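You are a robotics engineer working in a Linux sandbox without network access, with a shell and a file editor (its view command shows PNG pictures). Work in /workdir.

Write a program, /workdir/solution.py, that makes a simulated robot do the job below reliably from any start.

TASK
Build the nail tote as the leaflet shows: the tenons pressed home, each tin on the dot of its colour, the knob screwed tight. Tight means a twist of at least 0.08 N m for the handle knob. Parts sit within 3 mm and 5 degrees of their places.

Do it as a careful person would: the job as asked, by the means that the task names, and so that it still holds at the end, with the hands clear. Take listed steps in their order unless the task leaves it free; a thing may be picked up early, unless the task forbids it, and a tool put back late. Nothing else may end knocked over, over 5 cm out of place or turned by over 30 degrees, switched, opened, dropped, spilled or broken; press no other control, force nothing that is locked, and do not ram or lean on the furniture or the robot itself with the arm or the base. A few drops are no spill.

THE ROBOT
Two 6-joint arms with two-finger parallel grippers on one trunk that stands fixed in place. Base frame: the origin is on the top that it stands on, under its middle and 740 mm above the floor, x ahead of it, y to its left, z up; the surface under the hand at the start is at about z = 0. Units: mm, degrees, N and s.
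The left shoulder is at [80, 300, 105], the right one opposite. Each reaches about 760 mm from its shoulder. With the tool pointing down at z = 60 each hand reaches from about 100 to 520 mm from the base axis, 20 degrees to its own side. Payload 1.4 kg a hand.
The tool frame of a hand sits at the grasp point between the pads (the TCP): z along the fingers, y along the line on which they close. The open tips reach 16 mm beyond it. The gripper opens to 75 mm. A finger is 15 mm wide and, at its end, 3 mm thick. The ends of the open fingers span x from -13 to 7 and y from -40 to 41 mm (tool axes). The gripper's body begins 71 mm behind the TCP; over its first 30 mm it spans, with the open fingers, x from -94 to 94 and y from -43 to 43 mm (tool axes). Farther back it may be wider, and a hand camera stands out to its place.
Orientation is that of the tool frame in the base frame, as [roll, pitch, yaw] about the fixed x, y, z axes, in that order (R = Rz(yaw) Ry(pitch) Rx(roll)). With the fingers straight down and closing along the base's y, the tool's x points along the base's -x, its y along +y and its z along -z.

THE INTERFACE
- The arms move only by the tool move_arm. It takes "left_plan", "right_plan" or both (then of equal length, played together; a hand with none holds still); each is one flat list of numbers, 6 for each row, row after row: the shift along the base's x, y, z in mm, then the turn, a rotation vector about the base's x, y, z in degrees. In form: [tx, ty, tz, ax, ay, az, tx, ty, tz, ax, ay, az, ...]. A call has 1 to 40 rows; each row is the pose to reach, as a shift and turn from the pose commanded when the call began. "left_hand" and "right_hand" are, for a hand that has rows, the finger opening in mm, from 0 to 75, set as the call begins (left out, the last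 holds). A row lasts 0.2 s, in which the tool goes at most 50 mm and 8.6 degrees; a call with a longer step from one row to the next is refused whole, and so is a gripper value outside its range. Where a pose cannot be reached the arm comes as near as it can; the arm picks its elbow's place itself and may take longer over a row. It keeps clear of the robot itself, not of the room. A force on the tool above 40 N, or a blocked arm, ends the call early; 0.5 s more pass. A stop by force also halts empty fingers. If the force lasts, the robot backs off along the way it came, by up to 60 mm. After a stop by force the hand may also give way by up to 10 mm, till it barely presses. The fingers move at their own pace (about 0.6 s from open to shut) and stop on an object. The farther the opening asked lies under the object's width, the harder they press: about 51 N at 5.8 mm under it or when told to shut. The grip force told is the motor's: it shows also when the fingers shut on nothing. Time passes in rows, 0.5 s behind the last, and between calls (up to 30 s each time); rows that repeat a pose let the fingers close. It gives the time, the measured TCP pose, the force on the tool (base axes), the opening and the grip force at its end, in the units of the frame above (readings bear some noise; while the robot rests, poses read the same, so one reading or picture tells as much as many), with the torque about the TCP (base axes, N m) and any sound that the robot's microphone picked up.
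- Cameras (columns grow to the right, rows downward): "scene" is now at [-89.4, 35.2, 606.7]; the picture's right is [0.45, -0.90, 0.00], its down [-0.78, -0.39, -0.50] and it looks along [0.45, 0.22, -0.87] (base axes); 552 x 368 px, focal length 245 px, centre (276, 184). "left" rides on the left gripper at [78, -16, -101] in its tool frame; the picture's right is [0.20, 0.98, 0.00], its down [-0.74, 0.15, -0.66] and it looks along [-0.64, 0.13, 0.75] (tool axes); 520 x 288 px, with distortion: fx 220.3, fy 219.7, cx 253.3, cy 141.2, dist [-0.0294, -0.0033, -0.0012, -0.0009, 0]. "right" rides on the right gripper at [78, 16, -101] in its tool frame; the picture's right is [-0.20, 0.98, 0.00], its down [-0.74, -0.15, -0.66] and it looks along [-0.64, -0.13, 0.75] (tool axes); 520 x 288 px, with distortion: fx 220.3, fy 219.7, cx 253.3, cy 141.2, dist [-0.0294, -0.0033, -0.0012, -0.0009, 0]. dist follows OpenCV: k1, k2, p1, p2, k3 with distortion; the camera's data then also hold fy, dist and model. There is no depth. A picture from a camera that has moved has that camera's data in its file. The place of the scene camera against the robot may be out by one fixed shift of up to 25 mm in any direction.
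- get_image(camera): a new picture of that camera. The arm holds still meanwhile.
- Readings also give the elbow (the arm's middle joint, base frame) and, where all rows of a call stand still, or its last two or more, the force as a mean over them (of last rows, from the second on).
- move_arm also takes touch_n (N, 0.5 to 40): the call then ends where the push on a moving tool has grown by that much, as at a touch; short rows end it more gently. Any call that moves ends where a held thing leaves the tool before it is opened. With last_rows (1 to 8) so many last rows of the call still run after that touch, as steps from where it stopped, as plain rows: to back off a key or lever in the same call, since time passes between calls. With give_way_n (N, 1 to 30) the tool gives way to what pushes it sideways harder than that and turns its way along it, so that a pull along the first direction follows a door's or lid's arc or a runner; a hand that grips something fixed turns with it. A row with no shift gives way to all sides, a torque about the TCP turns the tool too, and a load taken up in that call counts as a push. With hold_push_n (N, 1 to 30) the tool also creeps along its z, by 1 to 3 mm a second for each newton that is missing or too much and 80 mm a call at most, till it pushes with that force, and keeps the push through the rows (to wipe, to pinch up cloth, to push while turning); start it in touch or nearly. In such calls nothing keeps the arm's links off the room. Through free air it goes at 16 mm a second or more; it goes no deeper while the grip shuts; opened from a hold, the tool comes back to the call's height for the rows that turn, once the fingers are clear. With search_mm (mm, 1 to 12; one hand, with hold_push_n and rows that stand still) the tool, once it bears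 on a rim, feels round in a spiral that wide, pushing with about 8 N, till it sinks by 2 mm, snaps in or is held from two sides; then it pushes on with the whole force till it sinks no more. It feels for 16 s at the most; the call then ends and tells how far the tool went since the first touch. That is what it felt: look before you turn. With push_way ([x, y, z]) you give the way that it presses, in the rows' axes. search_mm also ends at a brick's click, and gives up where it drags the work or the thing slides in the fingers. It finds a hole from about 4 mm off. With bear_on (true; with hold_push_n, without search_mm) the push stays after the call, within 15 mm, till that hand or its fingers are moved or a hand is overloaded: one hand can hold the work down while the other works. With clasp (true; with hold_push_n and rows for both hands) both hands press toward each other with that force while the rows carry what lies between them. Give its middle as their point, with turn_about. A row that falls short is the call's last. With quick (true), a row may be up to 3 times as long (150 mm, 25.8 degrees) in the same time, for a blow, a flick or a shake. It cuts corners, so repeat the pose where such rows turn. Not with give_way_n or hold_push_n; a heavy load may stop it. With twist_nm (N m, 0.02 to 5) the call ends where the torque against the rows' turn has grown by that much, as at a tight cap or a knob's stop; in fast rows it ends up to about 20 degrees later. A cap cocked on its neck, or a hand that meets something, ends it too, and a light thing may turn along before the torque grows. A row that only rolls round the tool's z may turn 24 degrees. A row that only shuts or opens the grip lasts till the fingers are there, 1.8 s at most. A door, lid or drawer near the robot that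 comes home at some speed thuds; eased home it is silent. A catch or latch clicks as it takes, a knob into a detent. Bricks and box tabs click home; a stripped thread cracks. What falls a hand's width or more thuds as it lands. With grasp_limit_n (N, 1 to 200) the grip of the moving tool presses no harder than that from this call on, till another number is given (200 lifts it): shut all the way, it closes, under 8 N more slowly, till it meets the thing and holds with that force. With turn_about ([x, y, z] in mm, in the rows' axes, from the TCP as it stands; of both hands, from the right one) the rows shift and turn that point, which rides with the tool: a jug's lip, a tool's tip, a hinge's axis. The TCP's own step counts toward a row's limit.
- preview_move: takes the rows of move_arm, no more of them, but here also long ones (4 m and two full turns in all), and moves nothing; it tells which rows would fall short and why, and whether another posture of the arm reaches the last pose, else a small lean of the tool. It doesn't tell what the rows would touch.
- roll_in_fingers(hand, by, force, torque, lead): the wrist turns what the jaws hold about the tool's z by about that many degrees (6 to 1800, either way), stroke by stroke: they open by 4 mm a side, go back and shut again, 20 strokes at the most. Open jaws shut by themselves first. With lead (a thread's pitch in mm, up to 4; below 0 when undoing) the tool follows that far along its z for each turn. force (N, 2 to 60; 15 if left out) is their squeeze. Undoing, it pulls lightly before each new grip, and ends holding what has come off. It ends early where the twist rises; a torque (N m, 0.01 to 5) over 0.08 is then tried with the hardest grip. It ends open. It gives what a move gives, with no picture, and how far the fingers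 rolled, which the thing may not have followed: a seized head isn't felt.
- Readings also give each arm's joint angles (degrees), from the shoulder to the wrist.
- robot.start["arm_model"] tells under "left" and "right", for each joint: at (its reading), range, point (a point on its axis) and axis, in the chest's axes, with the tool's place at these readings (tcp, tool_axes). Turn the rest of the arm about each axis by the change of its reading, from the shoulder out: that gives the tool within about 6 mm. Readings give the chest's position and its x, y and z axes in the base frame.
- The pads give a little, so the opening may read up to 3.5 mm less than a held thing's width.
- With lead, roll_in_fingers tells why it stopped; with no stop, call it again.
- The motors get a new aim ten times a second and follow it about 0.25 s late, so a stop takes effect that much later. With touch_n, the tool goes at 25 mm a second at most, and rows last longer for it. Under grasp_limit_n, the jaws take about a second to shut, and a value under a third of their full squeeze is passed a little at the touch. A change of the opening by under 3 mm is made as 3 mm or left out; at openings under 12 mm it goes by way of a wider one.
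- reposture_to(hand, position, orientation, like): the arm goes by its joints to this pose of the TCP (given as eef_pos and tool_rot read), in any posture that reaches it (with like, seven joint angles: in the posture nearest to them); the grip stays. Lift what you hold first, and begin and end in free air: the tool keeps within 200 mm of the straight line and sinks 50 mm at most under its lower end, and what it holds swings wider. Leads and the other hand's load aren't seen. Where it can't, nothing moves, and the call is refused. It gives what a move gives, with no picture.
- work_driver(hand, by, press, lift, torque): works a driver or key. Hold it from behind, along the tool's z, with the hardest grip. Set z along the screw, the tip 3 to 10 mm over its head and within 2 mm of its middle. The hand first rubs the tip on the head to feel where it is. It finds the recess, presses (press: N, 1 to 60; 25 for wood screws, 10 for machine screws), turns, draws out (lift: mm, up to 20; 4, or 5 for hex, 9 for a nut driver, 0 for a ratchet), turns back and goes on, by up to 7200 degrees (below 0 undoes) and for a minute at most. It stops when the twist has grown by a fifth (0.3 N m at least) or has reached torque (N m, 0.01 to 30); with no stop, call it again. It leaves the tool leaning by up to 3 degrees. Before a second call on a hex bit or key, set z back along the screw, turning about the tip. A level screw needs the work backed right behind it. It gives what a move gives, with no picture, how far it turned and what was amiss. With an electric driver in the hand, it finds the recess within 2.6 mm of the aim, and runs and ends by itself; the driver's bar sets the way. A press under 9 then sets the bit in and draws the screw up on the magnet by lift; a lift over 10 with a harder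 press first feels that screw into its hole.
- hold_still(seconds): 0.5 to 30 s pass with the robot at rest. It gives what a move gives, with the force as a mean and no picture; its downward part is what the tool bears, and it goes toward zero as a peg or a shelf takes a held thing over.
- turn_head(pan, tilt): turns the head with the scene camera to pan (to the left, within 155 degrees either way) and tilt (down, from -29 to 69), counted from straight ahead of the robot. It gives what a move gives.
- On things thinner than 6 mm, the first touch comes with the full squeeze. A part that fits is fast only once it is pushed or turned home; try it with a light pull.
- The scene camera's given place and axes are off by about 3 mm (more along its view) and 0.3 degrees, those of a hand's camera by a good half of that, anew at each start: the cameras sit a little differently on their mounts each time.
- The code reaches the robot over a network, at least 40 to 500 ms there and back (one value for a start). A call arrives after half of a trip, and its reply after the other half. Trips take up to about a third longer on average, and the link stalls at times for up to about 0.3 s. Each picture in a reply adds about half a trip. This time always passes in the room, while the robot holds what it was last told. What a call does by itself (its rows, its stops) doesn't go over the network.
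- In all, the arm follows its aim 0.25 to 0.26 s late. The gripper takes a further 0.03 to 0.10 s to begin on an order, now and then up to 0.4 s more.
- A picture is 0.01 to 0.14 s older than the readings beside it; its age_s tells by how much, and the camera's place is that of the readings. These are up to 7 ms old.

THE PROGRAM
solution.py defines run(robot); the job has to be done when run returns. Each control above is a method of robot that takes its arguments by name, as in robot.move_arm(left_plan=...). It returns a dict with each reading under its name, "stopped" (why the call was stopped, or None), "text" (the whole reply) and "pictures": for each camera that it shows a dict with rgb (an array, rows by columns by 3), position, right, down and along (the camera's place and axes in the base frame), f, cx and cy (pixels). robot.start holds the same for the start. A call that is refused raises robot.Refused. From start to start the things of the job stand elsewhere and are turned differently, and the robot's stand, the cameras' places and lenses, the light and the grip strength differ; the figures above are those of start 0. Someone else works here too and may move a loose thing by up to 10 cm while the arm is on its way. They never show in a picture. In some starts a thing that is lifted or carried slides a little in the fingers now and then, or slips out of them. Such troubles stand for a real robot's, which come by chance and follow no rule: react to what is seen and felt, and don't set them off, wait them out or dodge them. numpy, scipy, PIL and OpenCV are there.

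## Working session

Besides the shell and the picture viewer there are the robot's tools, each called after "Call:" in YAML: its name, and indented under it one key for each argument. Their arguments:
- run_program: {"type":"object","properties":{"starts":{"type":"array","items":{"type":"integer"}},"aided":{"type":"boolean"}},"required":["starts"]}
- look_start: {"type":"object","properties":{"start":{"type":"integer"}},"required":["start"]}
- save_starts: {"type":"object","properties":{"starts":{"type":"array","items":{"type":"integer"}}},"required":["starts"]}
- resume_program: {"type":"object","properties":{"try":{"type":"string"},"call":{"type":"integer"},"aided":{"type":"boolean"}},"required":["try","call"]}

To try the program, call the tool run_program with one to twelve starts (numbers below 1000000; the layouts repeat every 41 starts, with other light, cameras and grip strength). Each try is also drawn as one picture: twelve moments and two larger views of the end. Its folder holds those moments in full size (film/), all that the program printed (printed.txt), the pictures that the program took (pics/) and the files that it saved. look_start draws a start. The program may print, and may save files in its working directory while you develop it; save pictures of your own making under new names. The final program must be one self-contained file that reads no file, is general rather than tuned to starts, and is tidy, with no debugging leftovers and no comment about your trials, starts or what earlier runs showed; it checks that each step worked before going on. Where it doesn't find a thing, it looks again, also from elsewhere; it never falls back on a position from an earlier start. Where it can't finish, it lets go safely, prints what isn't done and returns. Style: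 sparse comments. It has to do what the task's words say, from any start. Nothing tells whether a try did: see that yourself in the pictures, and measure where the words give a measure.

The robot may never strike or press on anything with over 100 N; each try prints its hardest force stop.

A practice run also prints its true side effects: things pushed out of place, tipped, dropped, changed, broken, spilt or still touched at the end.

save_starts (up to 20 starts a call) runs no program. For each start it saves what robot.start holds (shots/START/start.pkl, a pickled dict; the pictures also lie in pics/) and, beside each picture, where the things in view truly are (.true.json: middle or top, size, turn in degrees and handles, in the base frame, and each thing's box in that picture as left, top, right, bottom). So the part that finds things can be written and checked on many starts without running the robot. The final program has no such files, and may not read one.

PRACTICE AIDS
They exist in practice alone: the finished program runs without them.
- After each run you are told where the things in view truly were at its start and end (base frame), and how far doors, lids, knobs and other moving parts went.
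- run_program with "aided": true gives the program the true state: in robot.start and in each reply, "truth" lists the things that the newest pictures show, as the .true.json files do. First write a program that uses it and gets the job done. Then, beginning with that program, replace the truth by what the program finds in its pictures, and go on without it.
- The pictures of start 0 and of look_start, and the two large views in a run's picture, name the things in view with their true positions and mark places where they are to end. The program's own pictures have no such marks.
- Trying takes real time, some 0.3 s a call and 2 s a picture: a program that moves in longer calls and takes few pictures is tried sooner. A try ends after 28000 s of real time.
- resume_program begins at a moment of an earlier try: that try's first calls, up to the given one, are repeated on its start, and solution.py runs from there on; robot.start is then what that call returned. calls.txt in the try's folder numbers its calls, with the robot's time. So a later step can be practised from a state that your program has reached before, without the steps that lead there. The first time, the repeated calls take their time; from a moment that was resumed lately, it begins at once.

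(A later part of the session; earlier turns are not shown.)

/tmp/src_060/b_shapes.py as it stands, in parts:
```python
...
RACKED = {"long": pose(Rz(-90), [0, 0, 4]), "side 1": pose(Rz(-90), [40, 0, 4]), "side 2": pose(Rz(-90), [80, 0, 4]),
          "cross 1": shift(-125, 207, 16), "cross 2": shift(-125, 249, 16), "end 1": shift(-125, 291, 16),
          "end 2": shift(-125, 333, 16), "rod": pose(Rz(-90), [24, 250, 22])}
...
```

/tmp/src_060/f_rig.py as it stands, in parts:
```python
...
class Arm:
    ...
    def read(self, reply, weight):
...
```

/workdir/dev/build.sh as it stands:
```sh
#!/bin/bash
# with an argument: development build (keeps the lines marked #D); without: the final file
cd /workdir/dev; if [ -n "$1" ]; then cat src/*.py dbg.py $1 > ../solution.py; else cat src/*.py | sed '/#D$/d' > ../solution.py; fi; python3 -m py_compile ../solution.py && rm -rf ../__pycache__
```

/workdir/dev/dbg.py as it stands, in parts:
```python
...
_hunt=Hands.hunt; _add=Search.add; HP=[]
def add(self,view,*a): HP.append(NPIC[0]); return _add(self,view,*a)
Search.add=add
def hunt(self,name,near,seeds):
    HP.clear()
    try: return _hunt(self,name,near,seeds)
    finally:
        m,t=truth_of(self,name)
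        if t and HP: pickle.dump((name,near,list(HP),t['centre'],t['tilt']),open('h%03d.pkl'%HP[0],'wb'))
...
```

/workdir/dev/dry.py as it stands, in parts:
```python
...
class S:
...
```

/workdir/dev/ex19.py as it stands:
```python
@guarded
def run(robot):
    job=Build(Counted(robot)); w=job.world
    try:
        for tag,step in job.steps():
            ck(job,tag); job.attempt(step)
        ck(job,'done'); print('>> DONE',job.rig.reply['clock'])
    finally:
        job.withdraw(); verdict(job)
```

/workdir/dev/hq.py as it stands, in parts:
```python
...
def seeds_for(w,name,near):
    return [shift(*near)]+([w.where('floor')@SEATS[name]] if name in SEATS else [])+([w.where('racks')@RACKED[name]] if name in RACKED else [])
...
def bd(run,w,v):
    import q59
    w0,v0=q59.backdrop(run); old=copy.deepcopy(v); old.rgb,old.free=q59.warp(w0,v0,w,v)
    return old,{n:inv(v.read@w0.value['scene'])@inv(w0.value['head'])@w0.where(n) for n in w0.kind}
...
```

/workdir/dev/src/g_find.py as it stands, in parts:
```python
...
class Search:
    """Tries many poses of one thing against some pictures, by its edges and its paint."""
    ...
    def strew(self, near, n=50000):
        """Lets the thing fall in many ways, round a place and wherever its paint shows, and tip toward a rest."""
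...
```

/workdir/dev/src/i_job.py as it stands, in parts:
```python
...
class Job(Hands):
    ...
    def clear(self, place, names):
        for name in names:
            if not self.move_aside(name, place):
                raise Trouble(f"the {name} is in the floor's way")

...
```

```bash
cd /workdir/dev; cat src/i_job.py; cat dry.py; cat q61.py; cat hq.py
```

```text
# ---------------------------------------------------------------- the job

SEATS = {"cross 1": pose(Rz(90), [-CROSS_X, 0, 0]), "cross 2": pose(Rz(90), [CROSS_X, 0, 0]),
         "end 1": pose(Rz(90), [END_X, 0, 0]), "end 2": pose(Rz(90), [-END_X, 0, 0]),
         "long": np.eye(4), "side 1": shift(0, SIDE_Y, 0), "side 2": shift(0, -SIDE_Y, 0)}
MOUTH = {"cross": 12, "end": 12, "long": 40, "side": 40}
LOWEST = {"cross": 0, "end": 0, "long": 13, "side": 0}


class Job(Hands):
    def work_place(self):
        """A pose for the floor that both arms work well at, clear of the racks and of as many tins as can be."""
        world, floor = self.world, SHAPES["floor"]
        room = Room(world, "left", without=("right", "floor", *self.loose()))
        places = [pose(Rz(-90), [x, y, FLOOR_TOP]) for x in range(225, 271, 5) for y in range(45, 101, 5)]
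        return min(places, key=lambda T: 30 * max(0, 22 - room.spare(apply(T, floor.bulk)).min())
                   + 25 * len(self.in_the_way(T)) + norm(T[:2, 3] - [250, 70]))

    def in_the_way(self, T):
        floor = SHAPES["floor"]
        return [name for name in self.loose() if floor.distance(apply(inv(T), self.world.where(name)[:3, 3])) < 42]

    def floor_near(self, place, mm, degrees):
        error = offset(inv(place) @ self.world.where("floor"))
        return not self.world.parent["floor"] and norm(error[:3]) < mm and norm(error[3:]) < degrees

    def clear(self, place, names):
        for name in names:
            if not self.move_aside(name, place):
                raise Trouble(f"the {name} is in the floor's way")

    def set_floor(self):
        world, place = self.world, self.work_place()

        def planner():
            return self.plan("floor", all_grasps("floor"), STILL, place, STILL, (75, 75))

        if not self.floor_near(place, 12, 5):
            self.clear(place, [name for name in map(world.load, SIGN) if name not in (None, "floor")] + self.in_the_way(place))
            if planner().ease < 1:
                self.move_aside("floor", NOWHERE, planner, 3)
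            plan = planner()
            self.pick("floor", plan, 75)
            self.put_down("floor", plan, place, 75)
        self.place = place

    def fetch_tote(self):
        """Slides a tote that has been pushed away back to its work place."""
        world, options = self.world, []
        if self.floor_near(self.place, 30, 9):
            return
        parts = [name for name in SEATS if world.parent[name] == "floor"] or ["floor"]
        for side, name in itertools.product((side for side in SIGN if not world.load(side)), parts):
            room, goal = Room(world, side, 30, (OTHER[side], *world.family("floor"))), self.place @ self.in_tote(name)
            grasps = all_grasps(name) if name == "floor" else panel_grasps(world.kind[name])
            options += [(plan.score - plan.grasp.G[2, 3] / 20 - norm(self.in_tote(name)[:2, 3]) / 30, name, plan)
                        for plan in self.usable(name, side, grasps, world.where(name), HALF_TURNS, 0)
                        if room.ease(goal @ plan.turn_from @ plan.grasp.G) > 3]
        if options:
            _, name, plan = max(options, key=lambda option: option[0])
            print(">> fetch by", name, plan.side, round(plan.ease, 1), offset(inv(self.place) @ world.where("floor")))  #D
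            if not self.rig.parked(OTHER[plan.side]):
                self.rig.go(OTHER[plan.side], PARKED[OTHER[plan.side]])
            self.drag(name, plan)

    def drag(self, name, plan):
        """Takes hold of a part of the tote and draws it toward the work place, as far as the table is free."""
        world, rig, side, seat = self.world, self.rig, plan.side, self.in_tote(name)
        friction = 0.25 * sum(WEIGHT.get(world.kind[part], 0.2) for part in world.family("floor"))
        start, parent = world.where("floor"), world.parent[name]
        room, shares = Room(world, side, without=(OTHER[side], *world.family("floor"))), np.linspace(0.1, 1, 10)
        gaps = np.array([room.spare(apply(blend(start, self.place, t), SHAPES["floor"].bulk)).min() for t in [0, *shares]])
        goal = blend(start, self.place, np.cumprod(gaps[1:] > min(gaps[0] - 1, 6)).mean())
        self.take(name, plan)
        try:
            for _ in range(8):
                here = world.where(name) @ inv(seat)
                way, turn = (goal - here)[:3, 3] * [1, 1, 0], heading((inv(here) @ goal)[:, 0])
                print("  drag", way, round(turn, 1), offset(here))  #D
                if norm(way) < 7 and abs(turn) < 2.5:
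                    break
                share = min(1, 30 / max(norm(way), 4 * abs(turn)))
                T = blend(pose(Rz(heading(here[:, 0])), [*here[:2, 3], FLOOR_TOP]), goal, share) @ seat @ inv(world.value[name])
                poses = [blend(world.where(side), T, t) for t in shares]
                rig.guide(side, poses, np.outer(np.minimum(3 * shares, 1), friction * way / max(norm(way), 15)), TIPS)
            rig.relax(side)
        finally:
            here = world.where(name) @ inv(seat)
            world.put(name, seat, [0.2, 0.2, 0.3, 0.4, 0.2, 0.3], parent)
            world.put("floor", pose(Rz(heading(here[:, 0])), [*here[:2, 3], FLOOR_TOP]), [3, 3, 0.1, 0.1, 0.1, 2])
        self.release(side)
        self.look(side)
        self.park(side)
        self.look("scene")

    def in_compartment(self, name):
        parent = self.world.parent[name]
        return parent == "floor" or parent and norm(self.in_tote(name)[:3, 3] - [*DOTS[name], 0]) < 12

    def plan_tin(self, name):
        goal = self.world.where("floor") @ shift(*DOTS[name], 0)
        if self.in_compartment(name):
            return self.plan(name, round_grasps("tin", room=5.5), TURNS, goal, TURNS, (0, 0))
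        return self.plan(name, round_grasps("tin"), TURNS, goal, TURNS, (65, 68))

    def set_tin(self, name):
        if self.world.parent[name] != "floor":
            self.place_tin(name)

    def place_tin(self, name, bias=(0, 0)):
        """Carries a tin to its dot, or shifts it there within its compartment."""
        world, rig, inside = self.world, self.rig, self.in_compartment(name)
        if not inside:
            self.make_handy(name, lambda: self.plan_tin(name))
        plan = self.plan_tin(name)
        side, dot = plan.side, shift(*np.subtract(DOTS[name], bias), 0)
        rig.make_way(side)
        print("  tin", side, round(plan.ease, 1), plan.grasp.cost * 15)  #D
        if not inside:
            self.pick(name, plan, 65)
            self.go(side, self.tool_for(name, raised(dot @ plan.turn_to, 68)))
            self.lower_tin(name, side, dot @ plan.turn_to)
        elif world.parent[name] == "floor":
            self.pick(name, plan, 4)
        seat = dot @ pose(Rz(heading(self.in_tote(name)[:, 0])))
        for _ in range(4):
            self.look(side)
            foot = world.value[name][:3, 3]
            if rig.settle(side, self.tool_for(name, raised(seat, 1.5)), 1.0, foot, (1, 1, 0.35, 0.3, 0.3, 0.08), 3):
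                break
        b = offset(inv(seat) @ self.in_tote(name))  #D
        world.put(name, shift(*self.in_tote(name)[:2, 3], 0), [1.5, 1.5, 0.1, 0.1, 0.1, 0], "floor")
        self.release(side)
        self.look(side)
        print("  set", b, world.value[name][:2, 3] - DOTS[name])  #D

    def lower_tin(self, name, side, seat):
        """Lowers a tin between the dividers; where one holds it up, it is set right again."""
        world, rig = self.world, self.rig
        self.look(side)
        for tried in range(5):
            rig.line(side, self.tool_for(name, raised(seat, 47)), 8)
            self.look(side)
            foot = world.value[name][:3, 3]
            rig.settle(side, self.tool_for(name, raised(seat, 46)), 1.2, foot, (1, 1, 0.2, 0.5, 0.5, 0.1), 3)
            rig.line(side, self.tool_for(name, raised(seat, 26)), 6)
            if self.in_tote(name)[2, 3] < 33:
                rig.line(side, self.tool_for(name, raised(seat, 6)), 8)
                self.look(side)
                return rig.line(side, self.tool_for(name, raised(seat, 1.5)), 4)
            print("  held up", offset(inv(seat) @ self.in_tote(name)))  #D
            world.unsettle(name, 2.0)
            if tried % 2:
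                rig.line(side, self.tool_for(name, raised(seat, 68)), 12)
                self.inspect(side)
        raise Trouble(f"the {name} tin is held up")

    def check_tins(self):
        """Looks at all tins from both hands, and shifts those that are off their dots."""
        bias = dict.fromkeys(DOTS, 0.0)
        for again, limit in enumerate((1.6, 1.8, 2.0, 2.2, 2.4)):
            self.measure_tins()
            wrong = [name for name in DOTS if norm(self.off_dot(name)) > limit]
            if not wrong:
                return
            for name in wrong:
                bias[name] += 0.6 * bool(again) * self.off_dot(name).clip(-3, 3)
                self.place_tin(name, bias[name])
        raise Trouble("not all tins are on their dots")

    def measure_tins(self):
        world = self.world
        for name in DOTS:
            self.set_tin(name)
            world.doubt(name, [1.5, 1.5, 0, 0, 0, 0])
        for side in SIGN:
            self.park(OTHER[side])
            for x in (-30, 30):
                lids = [[x + dx, y, TIN_HEIGHT] for dx in (-32, 32) for y in (-29, 29)]
                self.watch(side, apply(world.where("floor"), lids), -x * SIGN[side] - 30 * SIGN[side], 20, 190)
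                self.look(side)
        print("  tins", *[world.value[name][:2, 3] - DOTS[name] for name in DOTS])  #D

    def off_dot(self, name):
        return self.in_tote(name)[:2, 3] - DOTS[name]

    def panel_goal(self, name):
        """Where the fingers let a panel go, and how far above that it has to be brought."""
        kind = self.world.kind[name]
        return raised(self.world.where("floor") @ SEATS[name], LOWEST[kind]), MOUTH[kind] + 12 - LOWEST[kind]

    def plan_panel(self, name):
        goal, lift = self.panel_goal(name)
        return self.plan(name, panel_grasps(self.world.kind[name]), HALF_TURNS, goal, HALF_TURNS, (30, lift), ("left", "right"))

    def right_panel(self, name):
        """For a panel that no hand can take to its place as it lies: one hand passes it to the other."""
        floor = self.world.where("floor")

        def planner():
            return self.plan_hand_over(name, *self.panel_goal(name))

        plan = planner()
        if plan.ease < 1 and self.move_aside(name, floor, planner, 3, rest=1):
            plan = planner()
        if plan.ease >= 1:
            self.hand_over(name, plan)
        elif not self.move_aside(name, floor, lambda: self.plan_panel(name), 2) and name in self.loose():
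            raise Lost(name)

    def tool_for(self, name, T):
        """The tool pose that brings a held thing to a pose in the tote's frame."""
        return self.world.where("floor") @ T @ inv(self.world.value[name])

    def in_tote(self, name):
        return inv(self.world.where("floor")) @ self.world.where(name)

    def fit_panel(self, name):
        world, tenon = self.world, MOUTH[self.world.kind[name]] < 20
        if world.parent[name] != "floor":
            self.snaps = self.rig.snaps
            self.insert_panel(name)
        if tenon or self.lift_of(name) > 1.5:
            self.press_home(name)
        if tenon and self.rig.snaps == self.snaps:
            raise Trouble(f"the tenon of the {name} does not snap home")
        if not tenon and self.lift_of(name) > 2.5:
            raise Trouble(f"the {name} does not go down")
        seat = max(SEATS[name] @ HALF_TURNS, key=lambda T: T[:, 0] @ world.value[name][:, 0])
        world.put(name, seat, [0.2, 0.2, 0.3, 0.4, 0.2, 0.3], "floor")

    def lift_of(self, name):
        """How far the higher end of a board stands above its seat."""
        return apply(self.in_tote(name), [[-60, 0, 0], [60, 0, 0]])[:, 2].max()

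    def insert_panel(self, name):
        world = self.world
        for _ in range(2):
            if self.plan_panel(name).ease < 0:
                self.right_panel(name)
        kind, plan = world.kind[name], self.plan_panel(name)
        if plan.ease < 0:
            raise Blocked(f"no hand can bring the {name} to its place")
        side, seat, mouth = plan.side, SEATS[name] @ plan.turn_to, MOUTH[kind]
        self.pick(name, plan, 30 if world.parent[name] else 50)
        self.go(side, self.tool_for(name, raised(seat, mouth + 22) @ pose(Rz(35 * (kind == "long")))))
        keys = apply(world.where("floor") @ seat, [[x, 0, mouth - 8] for x in (-60, -30, 0, 30, 60)])
        later = [self.tool_for(name, raised(seat, height)) for height in (mouth + 5, 0)]
        self.watch(OTHER[side], keys, (75 if mouth < 20 else 45) * SIGN[side], later=later)
        world.unsettle(name, 1.0)
        self.look_both(side)
        if not (self.enter_tenon if mouth < 20 else self.enter_notches)(name, side, seat):
            raise Trouble(f"the {name} does not go in")
        left = 0 if mouth < 20 else max(self.in_tote(name)[2, 3], 0) / 2
        world.put(name, raised(seat, left), [0.2, 0.2, 0.8 + left, 0.4, 0.4 + left / 4, 0.3], "floor")
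        self.release(plan.side)
        world.unsettle("floor", 1.5)
        self.look_both(side)
        print("  lift", self.lift_of(name))  #D

    def enter_tenon(self, name, side, seat):
        """Dips one corner of the tenon into the slot, pushes it into the slot's corner and rights the panel."""
        world, rig, half = self.world, self.rig, THICK[self.world.kind[name]] / 2
        room = Room(world, side, without=(name, "floor"), loaded=False)

        def tipped(signs, along, across, height, nod, lean):
            corner = np.array([30, half, -12]) * signs
            T = pose(Ry(nod * signs[0]) @ Rx(-lean * signs[1]), np.array([30 - along, half - across, height]) * signs)
            return self.tool_for(name, seat @ T @ shift(*-corner))

        inset = 1 + 0.45 * half
        stages = [(0, (4, inset, 4, 6, 8), (0, 0, 0)), (3, (4, inset, -0.8, 6, 8), (0, 0, -2)),
                  (3, (4, 0, -2, 6, 8), (0, 2.6, -2)), (4, (4, 0, -2.5, 6, 0), (0, 1, -1)),
                  (3, (0, 0, -3, 6, 0), (1.3, 0, -0.5)), (5, (0, 0, -8, 0, 0), (1.3, 0, -3)),
                  (3, (0, 0, -11, 0, 0), (0, 0, -4))]
        grip = inv(world.value[name])[0, 3]
        corners = sorted((-min(room.ease(tipped((a, b, 1), *stages[0][1])), 8) - a * grip / 30, (a, b, 1))
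                         for a in (1, -1) for b in (1, -1))
        corners = [signs for cost, signs in corners if cost < 0] or [corners[0][1]]
        for _, signs in zip(range(7), itertools.cycle(corners)):
            corner = np.array([30, half, -12]) * signs
            rig.line(side, tipped(signs, 4, inset, 7, 6, 8), 12)
            self.look_both(side)
            tip = apply(world.value[name], corner)
            rig.settle(side, tipped(signs, *stages[0][1]), 1.3, tip, (0.7, 0.7, 0.5, 0.5, 0.5, 1), 3)
            axes = (world.where("floor") @ seat)[:3, :3] * signs
            log = []  #D
            for k, ((_, a, push_a), (rows, b, push_b)) in enumerate(zip(stages, stages[1:])):
                shares = (np.arange(rows) + 1)[:, None] / rows
                rig.guide(side, [tipped(signs, *v) for v in a + shares * np.subtract(b, a)],
                          (push_a + shares * np.subtract(push_b, push_a)) @ axes.T, tip)
                depth = -apply(self.in_tote(name), corner)[2]
                log.append(depth)  #D
                if k == 2 and depth < 1.5:
                    break
            rig.relax(side)
            print("  tenon", signs, np.array(log), offset(inv(seat) @ self.in_tote(name)))  #D
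            _, across, height = (inv(seat) @ self.in_tote(name))[:3, 3]
            if height < 5.5 and abs(across) < 13:
                return True
            rig.line(side, raised(world.where(side), 8 + max(depth, 0)), 8)
            world.unsettle("floor", 1.5)
            world.unsettle(name, 1.0)
        return False

    def enter_notches(self, name, side, seat):
        """Lowers a board into its notches; where it is held up, it is set right again and wriggled."""
        world, rig, lowest = self.world, self.rig, LOWEST[self.world.kind[name]]
        hover = 44
        for _ in range(7):
            rig.line(side, self.tool_for(name, raised(seat, hover)), 10)
            self.look_both(side)
            middle = world.value[name][:3, 3]
            rig.settle(side, self.tool_for(name, raised(seat, hover)), 0.8, middle, (1, 1, 0.2, 0.5, 0.5, 1.5), 4)
            log = [offset(inv(seat) @ self.in_tote(name))]  #D
            for goal in (33, 13, -2):
                if max(goal, lowest - 2) < hover - 4:
                    rig.line(side, self.tool_for(name, raised(seat, max(goal, lowest - 2))), 6)
                    if self.in_tote(name)[2, 3] > max(goal, lowest - 2) + 4:
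                        break
            height = self.in_tote(name)[2, 3]
            print("  notch", log[0], offset(inv(seat) @ self.in_tote(name)))  #D
            if height < lowest + 3.5:
                return True
            hover = height + 4
            world.unsettle("floor", 0.7)
            world.unsettle(name, 1.0)
        return False

    def press_home(self, name):
        """Presses on the middle of a panel's top edge; with a tenon, until that snaps."""
        world, rig, tall = self.world, self.rig, self.world.kind[name] == "end"
        opening, tenon = 6 if tall else 24, MOUTH[world.kind[name]] < 20
        grasps = [Grasp(down(yaw, tilt), UP * (154 if tall else 40) - 16 * down(yaw, tilt)[:, 2], opening, (0, 0),
                        14, tilt / 10) for yaw in (range(0, 360, 15) if tall else (90, 270)) for tilt in (0, 10, 20, 30)]
        plan = self.plan(name, grasps, STILL, world.where(name), STILL, (14, 14), ("left", "right"))
        side = plan.side
        self.go(side, raised(world.where(name) @ plan.grasp.G, 15 if tenon else 25), opening=opening)
        if self.look(side).get(name, 1) < 0.12 and tenon and rig.snaps == self.snaps:
            raise Lost(name)
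        T = world.where(name) @ plan.grasp.G
        rig.settle(side, raised(T, 15), 1.2, TIPS, tries=3)
        rig.line(side, raised(T, -3 - world.value[name][2, 3]), 8)
        for force in (12, 17, 22, 27, 32) if tenon else (8,):
            rig.press(side, -force * UP, TIPS, 3)
            if rig.snaps > self.snaps:
                break
        rig.relax(side)
        rig.line(side, raised(T, 15), 12)
        print("  press", name, force, rig.snaps - self.snaps)  #D
        if not tenon:
            world.value[name][2, 3] = 0
            world.doubt(name, [0, 0, 3, 0, 1, 0])
            self.look_both(side)


"""ideal robot, no vision: checks the flow and the planning"""
import q8,lib,sys,traceback
from q8 import *
from scipy.spatial.transform import Rotation as Rot
LOG=[]
lib.print=lambda *a,**k: LOG.append(' '.join(map(str,a))); lib.NPIC=[0]; lib.traceback=traceback; lib.gather=lib.report=lambda *a: None
class Ideal:
    class Refused(Exception): pass
    def __init__(s,job,start):
        s.job=job; s.start=start; s.d=dict(start,stopped=None,text=''); s.cmd={k:job.rig.arms[k].pose for k in SIGN}; s.q={k:job.rig.arms[k].q for k in SIGN}; s.rows=0
    def move_arm(s,**kw):
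        d=dict(s.d,text='snap' if sys._getframe(2).f_code.co_name=='press' else '',stopped='the torque grew' if 'twist_nm' in kw else None)
        for n in SIGN:
            if n+'_plan' in kw:
                rows=np.array(kw[n+'_plan']).reshape(-1,6); assert len(rows)<=40; arm=s.job.rig.arms[n]
                st=np.diff(np.r_[np.zeros((1,6)),rows][:,:3],axis=0); assert norm(st).max()<=50
                for r in rows:
                    T=pose(rotv(r[3:])@s.cmd[n][:3,:3],s.cmd[n][:3,3]+r[:3]); a=ik(n,T)-arm.bias; b=arm.band(s.q[n])/arm.friction; s.q[n]=np.clip(s.q[n],a-b,a+b)
                s.cmd[n]=T; T=fk(n,s.q[n]); d['clock']+=.2*len(rows)+.7
                d[n+'_eef_pos']=list(T[:3,3]); d[n+'_tool_rot']=list(Rot.from_matrix(T[:3,:3]).as_euler('xyz',degrees=True))
                if n+'_hand' in kw: d[n+'_gripper_width']=kw[n+'_hand'] or s.job.plans[n].grasp.width-1; d[n+'_grip_force']=0 if kw[n+'_hand'] else 50
        s.d=d; return d
    def reposture_to(s,hand,**k): s.cmd[hand]=fk(hand,s.q[hand]); return dict(s.d,stopped=None,text='')
    def preview_move(s,**k): LOG.append('preview'); return dict(text='')
    def turn_head(s,**k): return s.d
def dry(n):
    j,w=layout(n,False); j.rig.robot=Ideal(j,j.rig.robot.start); j.view=None
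    j.look=lambda cam,*loose: {k:1 for k in w.kind}
    j.look_both=lambda side: None
    return j,w
class S:
    def __init__(s,*a): pass
    def shows(s,n): return True
    def hidden(s,n): return False
lib.Survey=S
Build.knob_gap=lambda s: 8
if __name__=='__main__':
  for n in map(int,sys.argv[1:]):
    j,w=dry(n); LOG.clear(); t0=time.time()
    try:
        j.park('left'); j.park('right')
        for tag,step in list(j.steps())[1:]:
            LOG.append('== '+tag); j.attempt(step)
        j.park('left'); j.park('right')
    except Exception as e: print('   FAIL',tag,repr(e),[(t.name,t.lineno) for t in traceback.extract_tb(e.__traceback__)][-5:])
    print(n,'t=%.0f cpu %.0f'%(j.rig.reply['clock'],time.time()-t0),'picks',sum('pick' in l for l in LOG),'previews',LOG.count('preview'),*[l[:200] for l in LOG if 'TROUBLE' in l],flush=True)
from dry import *
def state(run,k):
    j,w=dry(0); j.park('left'); j.park('right'); r=replay(run,k)[0]
    for n in r.index:
        if 'wobble' not in n: w.put(n,r.value[n],[1]*6,r.parent[n],r.kind.get(n))
    j.park('left'); j.park('right'); j.backdrop=True; LOG.clear()
    return j,w
if __name__=='__main__':
  for run,k,name in (('054_start52',145,'red'),('054_start66',219,'knob')):
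    j,w=state(run,k); here=w.where(name); print(offset(here),offset(w.value['left base']),offset(w.value['right base']))
    for side in SIGN:
        U=j.usable(name,side,all_grasps(w.kind[name]),here,TURNS,65); U.sort(key=lambda p:-p.ease)
        print(side,len(U),[('%.1f c%.1f tilt%.0f'%(p.ease,p.grasp.cost,np.degrees(np.arccos(-p.grasp.G[2,2]))*np.sign(-p.grasp.G[2,0]))) for p in U[:6]])
        rf=j.grasp_room(name,side,50); res=[]
        for g in all_grasps(w.kind[name]):
            Q=rf.joints(np.array(g.stages(here@TURNS,65)))
            for i in range(24):
                G=rf.gaps(Q[:,i],True).min(1); s=3*rf.slack(Q[:,i]).min()-3
                res.append((min(s,G[0],2.7+.45*G[1],G[2],2*G[3]),s,*G,np.degrees(np.arccos(-g.G[2,2]))*np.sign(-g.G[2,0]),i*15))
        print(np.array(sorted(res,reverse=True)[:5]).round(1))
    t0=time.time(); j.make_handy(name,(lambda:j.plan_tin(name)) if name!='knob' else j.plan_knob); print(LOG,time.time()-t0)
from lib import *
import sys,q26
from multiprocessing import Pool
def seeds_for(w,name,near):
    return [shift(*near)]+([w.where('floor')@SEATS[name]] if name in SEATS else [])+([w.where('racks')@RACKED[name]] if name in RACKED else [])
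# run, name, near, pics, true middle (filter's frame), tilt
CASES=[('052_start0','cross 1',[205.6,238,92],[34,35,37],[213,295,30],0),
('052_start0','cross 2',[225.8,41,45.5],[51,52,54,56],[225,36,29],0),
('052_start1','cross 1',[243,114,54],[34,35,37,45,47],[209,207,15],69),
('052_start2','end 2',[341,193,151],[71,72,74,76],[366,378,38],89),
('052_start5','cross 2',[252.3,15.6,48.2],[38,39,41],[219,13,17],90),
('052_start8','cross 1',[251.4,197.1,86.5],[30,31,33],[303,249,28],90),
('052_start10','cross 1',[241.2,100.6,67.4],[34,35,37],[259,224,4],90),
('049_start4','white',[231,-206,54],[100],[241,-209,20],90),
('049_start6','black',[324,11,94],[109,110],[386,-63,29],0),
('049_start16','side 2',[427,-1,156],[94,95,97],[451,18,18],93)]
for run,name,L in q26.cases('04*'):
    if name!='knob':
        t=[t for t in L[-1][1] if t['name']==q26.KEY.get(name.split()[0],name+' nail tin')]; t=min(t,key=lambda t:abs(t['tilt']-90)+norm(t['centre']-L[0][2][:3,3])/100)
        CASES.append((run,name,L[0][2][:3,3],[k for k,_,_ in L[:3]],t['centre'],t['tilt']))
for f in sorted(glob.glob('../runs/*/h[0-9]*.pkl')): CASES.append((f.split('/')[2],*pickle.load(open(f,'rb'))[:5]))
def bd(run,w,v):
    import q59
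    w0,v0=q59.backdrop(run); old=copy.deepcopy(v); old.rgb,old.free=q59.warp(w0,v0,w,v)
    return old,{n:inv(v.read@w0.value['scene'])@inv(w0.value['head'])@w0.where(n) for n in w0.kind}
def go(i):
    run,name,near,pics,mid,tilt=CASES[i]; S=None; out=[]; t0=time.time(); near=np.array(near,float)
    if replay(run,pics[0]-1)[1].camera=='scene' and name in RACKED: pics=[pics[0]-1]+list(pics[1:])
    for k in pics[:4]:
        w,v,names,_=replay(run,k); w.put(name,shift(0,0,-500),np.zeros(6)); w.observe(v,[n for n in names if n!=name])
        if S is None: S=Search(w,name); S.strew(near); seeds=seeds_for(w,name,near)
        S.world=w; S.add(v,bd(run,w,v) if v.camera=='scene' and name in RACKED and not os.environ.get('NOBD') else None); T,s=S.at_rest(np.array(seeds)); seeds.append(T)
        e=norm(apply(T,S.shape.corners.mean(0))-mid); out.append('%s %.2f e%3.0f t%3.0f'%(v.camera[0],s,e,np.degrees(np.arccos(np.clip(T[2,2],-1,1)))))
    w.lay(name,T,3); share=w.observe(v,[name]).get(name,0)
    print(i,run,name,'(t%d)'%tilt,' | '.join(out),'share %.2f'%share,'%.0fs'%(time.time()-t0),flush=True)
    im=overlay(w,v,[name],1,False); return im[40:328,:520] if v.camera=='scene' else im
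if __name__=='__main__':
    cv2.setNumThreads(1)
    I=eval(sys.argv[1]) if len(sys.argv)>1 else range(len(CASES))
    with Pool(2) as p: ims=p.map(go,I,1)
    save(ims[:9],3)
```

```bash
cd /workdir/dev; cat src/g_find.py
```

```text
# ---------------------------------------------------------------- finding things

# Red, green and blue as shares of the bare table's, which takes out the light's colour and strength.
PAINT = {"red": (1.12, 0.49, 0.57), "yellow": (1.33, 1.25, 0.52), "blue": (0.39, 0.67, 1.28),
         "orange": (1.31, 0.86, 0.54), "white": (1.39, 1.58, 1.98), "black": (0.37, 0.41, 0.54),
         "knob": (1.08, 0.52, 0.63), "side": (0.26, 0.42, 0.41), "end": (0.5, 0.45, 0.47), "slot": (0.5, 0.5, 0.5)}
BEECH, LABEL = (1.12, 1.08, 1.05), (1.3, 1.5, 1.85)
LIGHTS = ((1, 1, 1), (0.8, 0.76, 0.7), (0.62, 0.56, 0.48))


def paint_of(name):
    return PAINT.get(name.split()[0], None if name == "floor" else BEECH) or (1.15, 1.15, 1.15)


def shade(ratio):
    return np.log(ratio) @ np.array([[0.14, 1, 0.5], [0.14, -1, 0.5], [0.14, 0, -1]], np.float32)


class Survey:
    """A picture spread out on level planes over the table, as if seen from straight above."""

    STEP = 2.5
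    GRID = np.stack(np.meshgrid(np.arange(-120, 720, STEP), np.arange(-480, 520, STEP), indexing="ij"), -1)

    def __init__(self, world, view):
        self.world, self.view, self.eye = world, view, world.eye(view)
        self.bare = 1.0
        colours, seen = self.level(0)
        seen &= (abs(self.GRID - [250, -30]) < [330, 330]).all(-1)
        if view.camera not in world.tone:
            world.tone[view.camera] = np.median(colours[seen], 0)
        tone = world.tone[view.camera]
        seen &= norm(shade(colours / tone)) < 0.22
        self.bare = np.median(colours[seen], 0) if seen.sum() > 50 else tone

    def level(self, height):
        P = apply(inv(self.eye), np.dstack([self.GRID, np.full(self.GRID.shape[:2], height)]))
        uv = self.view.pixel(P)
        seen = (self.view.sample(self.view.free, uv) > 0) & (P[..., 2] > 30) & (norm(P) < 4 * (self.eye[2, 3] - height))
        return (self.view.sample(self.view.rgb, uv).astype(np.float32) + 8) / self.bare, seen

    @staticmethod
    def likeness(colours, name):
        """From 0 to 1: how like a paint each colour is, with or without gloss on it."""
        paints = [shade(PAINT[name] + gloss * np.array(PAINT["white"])) for gloss in (0, 0.07, 0.15, 0.24)]
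        return np.exp(-np.min([np.square(shade(colours) - paint).sum(-1) for paint in paints], 0) / 0.07)

    def stencil(self, size, yaw, *patches):
        """A square of the plane with these outlines, turned by yaw, filled with their values."""
        n = int(size / 2 / self.STEP)
        image = np.zeros((2 * n + 1, 2 * n + 1, np.size(patches[0][1])), np.float32)
        for loop, value in patches:
            corners = (loop @ Rz(yaw)[:2, :2].T / self.STEP + n)[:, ::-1]
            cv2.fillPoly(image, [np.round(corners * 16).astype(np.int32)], np.atleast_1d(value).tolist(), shift=4)
        return image

    def best(self, scores, yaws, height):
        k, *cell = np.unravel_index(np.argmax(scores), np.shape(scores))
        return pose(Rz(yaws[k]), [*self.GRID[tuple(cell)], height]), scores[k][tuple(cell)]

    def floor(self):
        """The best place for the floor's pattern of dots and slots, and how well it matches."""
        colours, seen = self.level(FLOOR_TOP)
        image = (shade(colours) * seen[..., None]).astype(np.float32)
        image = (image - cv2.GaussianBlur(image, (0, 0), 6)) * seen[..., None]
        marks = [(circle(11, *at), shade(PAINT[name])) for name, at in DOTS.items()]
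        marks += [(slot, shade(PAINT["slot"])) for slot in SLOTS]
        yaws, scores = np.arange(-180, 180, 5), []
        for yaw in yaws:
            inside = self.stencil(260, yaw, (rectangle(225, 120), 1))
            pattern = cv2.GaussianBlur(self.stencil(260, yaw, *marks), (0, 0), 1.2)
            pattern = (pattern - cv2.GaussianBlur(pattern, (0, 0), 6)) * inside
            match = sum(cv2.filter2D(image[..., k], -1, pattern[..., k]) for k in range(3))
            energy = cv2.filter2D(np.square(image).sum(-1), -1, inside)
            scores.append(match / np.sqrt((np.maximum(energy, 0) + 5) * np.square(pattern).sum()))
        return self.best(scores, yaws, FLOOR_TOP)

    def racks(self):
        """The best place for the two green sides in their rack, and how well it matches."""
        colours, seen = self.level(44)
        green = (self.likeness(colours, "side") * seen).astype(np.float32)
        yaws, scores = np.arange(-20, 21, 4), []
        for yaw in yaws:
            pattern = self.stencil(340, yaw, (rectangle(110, 270, 46), -1), (rectangle(76, 230, 46), 1))
            scores.append(cv2.filter2D(green, -1, pattern) / (pattern > 0).sum())
        return self.best(scores, yaws, 0)

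    def hidden(self, name):
        top = apply(self.world.where(name), [[0, 0, SHAPES[self.world.kind[name]].box[1, 2]]])
        return any(solid.hides(apply(inv(T), self.eye[:3, 3]), apply(inv(T), top))[0] for _, solid, T in self.world.solids())

    def shows(self, name):
        """Whether the top of a tin or of the knob has its colour where it is thought to be."""
        radius, height = (9, 14) if name == "knob" else (14, TIN_HEIGHT - 7)
        top = np.c_[np.r_[circle(radius, n=12), circle(radius / 2, n=6)], np.full(18, height)]
        uv = self.view.pixel(apply(inv(self.eye) @ self.world.where(name), top))
        uv = uv[self.view.sample(self.view.free, uv) > 0]
        return len(uv) < 4 or self.likeness((self.view.sample(self.view.rgb, uv) + 8.0) / self.bare, name).mean() > 0.25

    def round_thing(self, name):
        """The best place for a tin's lid or the knob: a disc of its colour, in the open, with an edge all round."""
        radius, height = (14, 12) if name == "knob" else (TIN_RADIUS, TIN_HEIGHT)
        colours, seen = self.level(height)
        seen &= (self.GRID[..., 0] < 610) & (abs(self.GRID[..., 1]) < 440)
        seen &= norm(self.GRID - self.eye[:2, 3]) < 1.8 * (self.eye[2, 3] - height)
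        disc = self.stencil(60, 0, (circle(radius - 5), 1))
        score = cv2.filter2D((self.likeness(colours, name) * seen).astype(np.float32), -1, disc / disc.sum())
        rim = []
        for way in circle(1, n=16):
            inner, outer = (np.roll(shade(colours), tuple(-np.round(way * r / self.STEP).astype(int)), (0, 1))
                            for r in (radius - 5, radius + 4))
            rim.append(np.minimum(norm(inner - outer) / 0.25, 1))
        score *= np.mean(rim, 0) ** 2
        solids = [(solid, inv(T)) for other, solid, T in self.world.solids() if other != name]
        while score.max() > 0.1:
            T, match = self.best([score], [0], 0)
            top = T[None, :3, 3] + [0, 0, height]
            if not any(solid.hides(apply(back, self.eye[:3, 3]), apply(back, top))[0]
                       or solid.distance(apply(back, top * [1, 1, 0.5]))[0] < radius - 8 for solid, back in solids):
                return T, match
            score[norm(self.GRID - T[:2, 3]) < 10] = 0
        return np.eye(4), 0.0


class Ground:
    """What a fallen thing can come to rest on, as distances on a grid. It may sink into slots and into the cradle."""

    STEP, LOW, SIZE = 3.0, np.array([-120, -480, -9.0]), np.array([280, 360, 64])
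    SLOTTED = Prism(rectangle(235.5, 149.5), -FLOOR_TOP, 0, holes=SLOTS)

    def __init__(self, solids):
        heights = np.float32(self.LOW[2] + self.STEP * np.arange(self.SIZE[2]))
        self.any, self.firm = np.tile(heights, (2, *self.SIZE[:2], 1))
        for name, solid, T in solids:
            corners = apply(T, solid.corners)
            part = tuple(slice(a, b + 1) for a, b in zip(self.cell(corners.min(0) - 10), self.cell(corners.max(0) + 10)))
            P = apply(inv(T), self.LOW + self.STEP * np.moveaxis(np.mgrid[part], 0, -1))
            distance = (self.SLOTTED if name == "floor" else solid).distance(P)
            for field in (self.any,) if name == "cradle" else (self.any, self.firm):
                field[part] = np.minimum(field[part], distance)
        self.top = np.where(self.any < 2, heights - self.any.clip(-3), 0).max(2)

    def cell(self, P):
        return tuple(np.clip((P[..., k] - self.LOW[k]) / self.STEP + 0.5, 0, self.SIZE[k] - 1).astype(int) for k in range(P.shape[-1]))

    def lower(self, shape, R, xy):
        """The poses with these turns, their middles at xy, that just touch what is under them."""
        P = (shape.bulk - shape.core.mean(0)) @ back_turn(R)
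        heights = (self.top[self.cell(P[..., :2] + xy[:, None])] - P[..., 2]).max(1)
        return pose(R, np.c_[xy, heights] - R @ shape.core.mean(0))

    def oddness(self, shape, poses):
        """For each pose: how deep it sinks into other things, and how far its middle lies beside its supports."""
        core, rim = (P @ back_turn(poses[:, :3, :3]) + poses[:, None, :3, 3] for P in (shape.core, shape.bulk))
        sunk = np.maximum(-shape.distance(shape.core) - self.firm[self.cell(core)] - 2.5, 0)
        reach = (rim - core.mean(1, keepdims=True))[..., :2] @ circle(1, n=8).T
        reach -= 8 * np.maximum(self.any[self.cell(rim)] - 3, 0)[..., None]
        return np.sqrt(np.square(sunk).mean(1)), np.maximum(-reach.max(1).min(1) - 3, 0)


class Search:
    """Tries many poses of one thing against some pictures, by its edges and its paint."""

    def __init__(self, world, name):
        self.world, self.name, self.kind, self.views = world, name, world.kind[name], []
        self.shape = shape = SHAPES[self.kind]
        self.random, self.normals = np.random.default_rng(int(world.P.trace() * 1000)), np.r_[shape.n1, shape.n2]
        self.label = (self.kind == "tin") & (abs(shape.skin[:, 2] - 22.25) < 12.25) & (norm(shape.skin[:, :2]) > 19)
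        self.usual = [np.sum(weights) / 100 for weights in self.weights(300 * unit(self.random.normal(size=(100, 3))))]

    def add(self, view, backdrop=None):
        """Keeps a picture without what other things explain, and how like the paint and the label each pixel is."""
        known = [name for name in self.world.kind if name != self.name]
        view.colours = (view.rgb + np.float32(8)) / Survey(self.world, view).bare
        colours = shade(view.colours)

        def like(paint):
            tints = shade(np.array([np.multiply(paint, light) + gloss for light in LIGHTS for gloss in (0, 0.13)]))
            return np.exp(-np.square(colours[:, :, None] - tints).sum(-1).min(-1) / 0.05)

        paints = np.dstack([like(paint_of(self.name)), like(LABEL)])
        back, coloured, edged = inv(self.world.eye(view)), copy.deepcopy(view), copy.deepcopy(view)
        for name, solid, T in self.world.solids() + OWN_FEET:
            if name in ("board", "robot", "other kit") or name in known and paint_of(name) == paint_of(self.name):
                coloured.mask(apply(back @ T, solid.corners))
        solids = [(name, solid, back @ T) for name, solid, T in self.world.solids() if name != self.name]
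        for _, solid, T in [entry for entry in solids if entry[0] in (*known, "rails", "plate")]:
            for uv in view.pixel(Outline(view, solid, T, [entry[1:] for entry in solids]).points):
                cv2.circle(edged.free, np.round(uv).astype(int).tolist(), 2, 0, -1)
        edged.slopes = {}
        paints = (paints / (paints + like((1, 1, 1))[..., None] + 0.1) - 0.3) * coloured.free[..., None]
        if backdrop:
            paints += 0.8 * self.change(view, *backdrop)[..., None]
        self.views.append((edged, back, paints.astype(np.float32)))

    def change(self, view, old, places):
        """Above 0 where a picture differs from an earlier one for no known reason, below 0 where it is the same."""
        step = cv2.GaussianBlur(np.log((view.rgb + 8.0) / (old.rgb + 8.0)), (0, 0), 0.8)
        step = np.minimum(norm(step - np.median(step, (0, 1))) / 0.25, 1) - 0.5
        own, others, back = copy.deepcopy(view), copy.deepcopy(view), inv(self.world.eye(view))
        own.mask(apply(places[self.name], self.shape.points))
        for name, before in places.items():
            ends = [apply(T, SHAPES[self.world.kind[name]].points) for T in (before, back @ self.world.where(name))]
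            if name != self.name and norm(ends[1] - ends[0]).max() > 10:
                for P in ends:
                    others.mask(P)
        return np.minimum(step, others.free) * own.free * old.free

    def weights(self, eyes):
        """How much each edge point and each point of the skin shows to these eyes."""
        facing = (eyes @ self.normals.T - (self.shape.skin * self.normals).sum(1)) / norm(eyes)[:, None]
        front1, front2 = np.split(facing > 0, 2, 1)
        return (front1 != front2) + 0.4 * (front1 & front2 & (self.shape.kind > 0)), facing * (facing > 0.15)

    def score(self, poses, blur, count):
        shape, total, seen = self.shape, 0.075, 0.5
        for view, back, paints in self.views:
            T = back @ poses
            middles = view.pixel(T[:, :3, :3] @ shape.corners.mean(0) + T[:, :3, 3])
            seen += np.maximum(((middles > 0) & (middles < [view.width, view.height])).all(1), 0.3)

            def pixels(P):
                return view.pixel(np.einsum("nab,nb->na", T[k, :3, :3], P) + T[k, :3, 3])

            for weights, usual, edges in zip(self.weights(inv(T)[:, :3, 3]), self.usual, (True, False)):
                share = min(count / usual / (1 if edges else 4), 1)
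                k, i = np.nonzero((weights > 0) & (np.arange(weights.shape[1]) * 0.618034 % 1 < share))
                if edges:
                    uv = pixels(shape.points[i])
                    along = pixels(shape.points[i] + shape.way[i]) - uv
                    value = view.edginess(uv, unit(along)[:, ::-1] * [-1, 1], blur) * (1 + blur / 2) - 0.1
                    value *= np.minimum(norm(along) * T[k, 2, 3].clip(30, 900) / view.focal[0], 1.3)
                else:
                    value = view.sample(paints, pixels(shape.skin[i]))[np.arange(len(i)), self.label[i] * 1]
                total += np.bincount(k, weights[k, i] * value, len(T)) / share / usual
        return total / seen

    def best(self, poses, jitter, cost, sizes):
        """Improves the most promising of these poses by ever smaller random steps."""
        for size in sizes:
            scores = np.concatenate([self.score(chunk, 1.0 + round(2 * size), 120 - 70 * size) - cost(chunk)
                                     for chunk in np.array_split(poses, len(poses) // 1000 + 1)])
            best, kept = (poses[scores.argmax()], scores.max()), []
            corners = poses[:, :3] @ np.c_[self.shape.corners[[0, -1]], [1, 1]].T
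            for _ in range(int(6 + 120 * size * size)):
                kept.append(scores.argmax())
                scores[abs(corners - corners[kept[-1]]).max((1, 2)) < 16 * size] = -9
            poses = np.r_[poses[kept], jitter(np.repeat(poses[kept], int(2000 + 5000 * size) // len(kept), 0), size)]
        return best

    def turns(self, sigma, n):
        a, b, c = self.random.normal(size=(3, n)) * np.array(sigma)[:, None]
        return Rz(c) @ Ry(b) @ Rx(a)

    def strew(self, near, n=50000):
        """Lets the thing fall in many ways, round a place and wherever its paint shows, and tip toward a rest."""
        random, shape, rests = self.random, self.shape, np.array(RESTS[self.kind])
        self.ground = Ground([entry for entry in self.world.solids() + OWN_FEET if entry[0] != self.name])
        R = rests[random.integers(len(rests), size=n), :3, :3]
        R = Rz(random.uniform(0, 360, n)) @ np.where(random.random((n, 1, 1)) < 0.2, self.turns([60, 15, 0], n) @ R, R)
        xy = near[:2] + random.normal(size=(n, 2)) * random.choice([50, 110], (n, 1))
        (view, back, paints), grid = self.views[-1], Survey.GRID[::2, ::2]
        P = apply(back, np.dstack([grid, np.full(grid.shape[:2], 15)]))
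        signs = cv2.GaussianBlur(view.sample(paints, view.pixel(P))[..., 0] * (P[..., 2] > 30), (0, 0), 1.5)
        signs = np.maximum(signs.ravel(), 1e-3, dtype=float) ** 3
        xy[::3] = random.choice(grid.reshape(-1, 2), len(xy[::3]), p=signs / signs.sum()) + random.normal(size=xy[::3].shape) * 8
        poses = self.ground.lower(shape, R, xy)
        for size in (14, 14, 10, 10, 7, 7, 4, 4):
            tipped = self.ground.lower(shape, self.turns([size, size, 0], n) @ poses[:, :3, :3], xy)
            lower = (tipped - poses)[:, 2] @ [*shape.core.mean(0), 1] < 0
            poses[lower] = tipped[lower]
        self.near, self.strewn = near, poses

    def at_rest(self, seeds):
        """The best pose for a thing that has fallen; seeds are poses that are likely as well."""
        random, shape, middle = self.random, self.shape, self.shape.core.mean(0)

        def jitter(poses, size):
            n = len(poses)
            tilts = random.random((n, 1, 1)) < 0.5
            R = np.where(tilts, self.turns([10 * size] * 3, n), self.turns([0, 0, 10 * size], n)) @ poses[:, :3, :3]
            P = poses[:, :3] @ [*middle, 1] + random.normal(size=(n, 3)) * 8 * size
            return np.where(random.random((n, 1, 1)) < 0.5, self.ground.lower(shape, R, P[:, :2]), pose(R, P - R @ middle))

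        def slopes(poses):
            return np.degrees(np.arcsin(np.minimum(abs((poses @ shape.frame)[:, 2, 2]), 1)))

        def cost(poses):
            sunk, unsteady = self.ground.oddness(shape, poses)
            far = norm(poses[:, :2] @ [*middle, 1] - self.near[:2]) / 220
            slant = abs(slopes(poses)[:, None] - slopes(np.array(RESTS[self.kind]))).min(1)
            return np.tanh([sunk / 2, unsteady / 25, far * far, slant / 4]).T @ [0.25, 0.15, 0.2, 0.04]

        poses = np.r_[self.strewn, seeds, jitter(np.repeat(seeds, 300, 0), 0.7)]
        T, score = self.best(poses, jitter, cost, (1, 0.8, 0.6, 0.4, 0.3, 0.2, 0.15, 0.1))
        if self.name == "white":
            T = max((T, T @ RESTS["tin"][2]), key=lambda T: self.lettering(T) + 0.04 * T[2, 2])
        if self.name == "floor":
            T = max(T @ HALF_TURNS, key=self.dots)
        return T, score

    def dots(self, T):
        """How many of the floor's dots show their own colours."""
        return sum(Survey.likeness(view.sample(view.colours, view.pixel(apply(back @ T, [[*at, 0]]))).clip(0.01), name)[0]
                   for view, back, _ in self.views for name, at in DOTS.items())

    def lettering(self, T):
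        """How much dark print shows where a tin has its line of text; only that tells the white one's ends apart."""
        ring, found = np.array([[*at, z] for at in circle(TIN_RADIUS, n=60) for z in (20.5, 22, 23.5)]), [0.0]
        for view, back, _ in self.views:
            grey = view.rgb.mean(2).astype(np.float32) + 8
            dark = cv2.morphologyEx(grey, cv2.MORPH_BLACKHAT, np.ones((5, 5))) / grey
            facing = (unit(inv(back @ T)[:3, 3] - ring) * ring)[:, :2].sum(1) > 0.55 * TIN_RADIUS
            found += list(view.sample(dark * view.free, view.pixel(apply(back @ T, ring[facing]))))
        return np.mean(found)

    def in_hand(self):
        """The best pose for a thing that may have slid and turned between the pads."""
        tool, T = self.world.where(self.world.parent[self.name]), self.world.where(self.name)

        def jitter(poses, size):
            slide = self.random.normal(size=(len(poses), 3)) * [3, 0, 3] * size
            return tool @ pose(self.turns([0, 5 * size, 0], len(poses)), slide) @ inv(tool) @ poses

        def cost(poses):
            return 0.03 * np.tanh(norm(poses - T).sum(1) / 10)

        return self.best(np.r_[[T], jitter(np.repeat([T], 4000, 0), 3)], jitter, cost, (0.7, 0.4, 0.2, 0.1))[0]
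```

```bash
cd /workdir/dev; cat > _e.py <<'E'
import re
s=open('dbg.py').read()
s=s.replace("def hunt(self,name,near,seeds):\n    HP.clear()\n    try: return _hunt(self,name,near,seeds)","def hunt(self,name,near,*a):\n    HP.clear()\n    try: return _hunt(self,name,near,*a)")
open('dbg.py','w').write(s)
s=open('hq.py').read()
s=s.replace("""        if S is None: S=Search(w,name); S.strew(near); seeds=seeds_for(w,name,near)
        S.world=w; S.add(v,bd(run,w,v) if v.camera=='scene' and name in RACKED and not os.environ.get('NOBD') else None); T,s""","""        first=S is None
        if first: S=Search(w,name); seeds=seeds_for(w,name,near)
        S.world=w; S.add(v,bd(run,w,v) if v.camera=='scene' and name in RACKED and not os.environ.get('NOBD') else None)
        if first: S.strew(near)
        T,s""")
open('hq.py','w').write(s)
E
python3 _e.py; cat lib.py | head -40; ./build.sh ex19.py && echo built; export OMP_NUM_THREADS=1; (timeout 280 python3 dry.py 0 3 7 12 &  timeout 280 python3 dry.py 18 21 25 28; wait)
```

```text
import glob,os,pickle,json,time
_d=os.path.dirname(os.path.abspath(__file__))
exec(compile(''.join(open(f).read() for f in sorted(glob.glob(_d+'/src/*.py'))),'all.py','exec'))
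np.set_printoptions(precision=2,suppress=True,linewidth=200)
def loadpic(f):
    d=json.load(open(f.replace('.png','.json'))); d['rgb']=cv2.imread(f)[...,::-1].copy(); return View(f.split('_')[-1][:-4],d)
def overlay(w,v,names,k=2,mask=True):
    im=cv2.resize(v.rgb,None,fx=k,fy=k,interpolation=cv2.INTER_CUBIC)
    if mask:
        for c in cv2.findContours(cv2.resize(v.free,None,fx=k,fy=k,interpolation=0),cv2.RETR_LIST,cv2.CHAIN_APPROX_NONE)[0]: cv2.polylines(im,[c],True,(255,0,255))
    for o in w.outlines(v,names).values():
        for u in v.pixel(o.points): cv2.circle(im,(int((u[0]+.5)*k),int((u[1]+.5)*k)),1 if k>2 else 0,(0,255,255),-1)
    return im if v.camera=='scene' else im[::-1,::-1]
def save(ims,cols=2,out='/tmp/a.png'):
    w=max(i.shape[1] for i in ims); h=max(i.shape[0] for i in ims); M=np.zeros((h*((len(ims)+cols-1)//cols),w*cols,3),np.uint8)
    for k,i in enumerate(ims): M[h*(k//cols):h*(k//cols)+i.shape[0],w*(k%cols):w*(k%cols)+i.shape[1]]=i
    cv2.imwrite(out,M[...,::-1])
def readpose(d,side):
    r,p,y=d[side+'_tool_rot']; return pose(Rz(y)@Ry(p)@Rx(r),d[side+'_eef_pos'])
def from_truth(w,truth,sig=.5):
    cnt={}
    for t in truth:
        n=t['name']; c=np.array(t['centre']); s=[sig,sig,.1,.1,.1,sig]
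        def num(k): cnt[k]=cnt.get(k,0)+1; return '%s %d'%(k,cnt[k])
        if n=='tote floor': w.put('floor',pose(Rz(t['yaw']),c+[0,0,7]),s,kind='floor')
        elif n=='long divider': w.put('long',pose(Rz(t['yaw']),c-[0,0,20]),s,kind='long')
        elif n=='tote side': w.put(num('side'),pose(Rz(t['yaw']),c-[0,0,20]),s,kind='side')
        elif n=='cross divider': w.put(num('cross'),pose(Rz(t['yaw']+90),c-[0,0,14]),s,kind='cross')
        elif n=='tote end': w.put(num('end'),pose(Rz(t['yaw']+90),c-[0,0,71]),s,kind='end')
        elif n=='handle rod': w.put('rod',pose(Rz(-90),c),[1,1,1,.1,.5,.5],kind='rod')
        elif n.endswith('tin'): w.put(n.split()[0],pose(p=c-[0,0,29]),s,kind='tin')
        elif n=='handle knob': w.put('knob',pose(p=c-[0,0,11]),s,kind='knob')

def replay(run,k):
    d,vd,png,names,a=pickle.load(open(glob.glob(f'/workdir/runs/{run}{"" if os.path.isdir("/workdir/runs/"+run) else "*"}/s%03d.pkl'%k)[0],'rb'))
    w=World(); w.__dict__.update(d); im=cv2.imdecode(png,-1); T=vd['read']
    v=View(vd['camera'],dict(rgb=im[...,:3],right=T[:3,0],down=T[:3,1],along=T[:3,2],position=T[:3,3],f=vd['focal'][0],fy=vd['focal'][1],cx=vd['centre'][0]+.5,cy=vd['centre'][1]+.5,dist=vd['lens']))
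    v.free=np.ascontiguousarray(im[...,3]); return w,v,names,a
built
18 t=851 cpu 17 picks 20 previews 28
0 t=917 cpu 21 picks 20 previews 83
21 t=808 cpu 16 picks 18 previews 23
3 t=777 cpu 17 picks 18 previews 32
25 t=920 cpu 20 picks 21 previews 155
7 t=905 cpu 19 picks 21 previews 37
28 t=916 cpu 17 picks 20 previews 50
12 t=938 cpu 21 picks 22 previews 40
```

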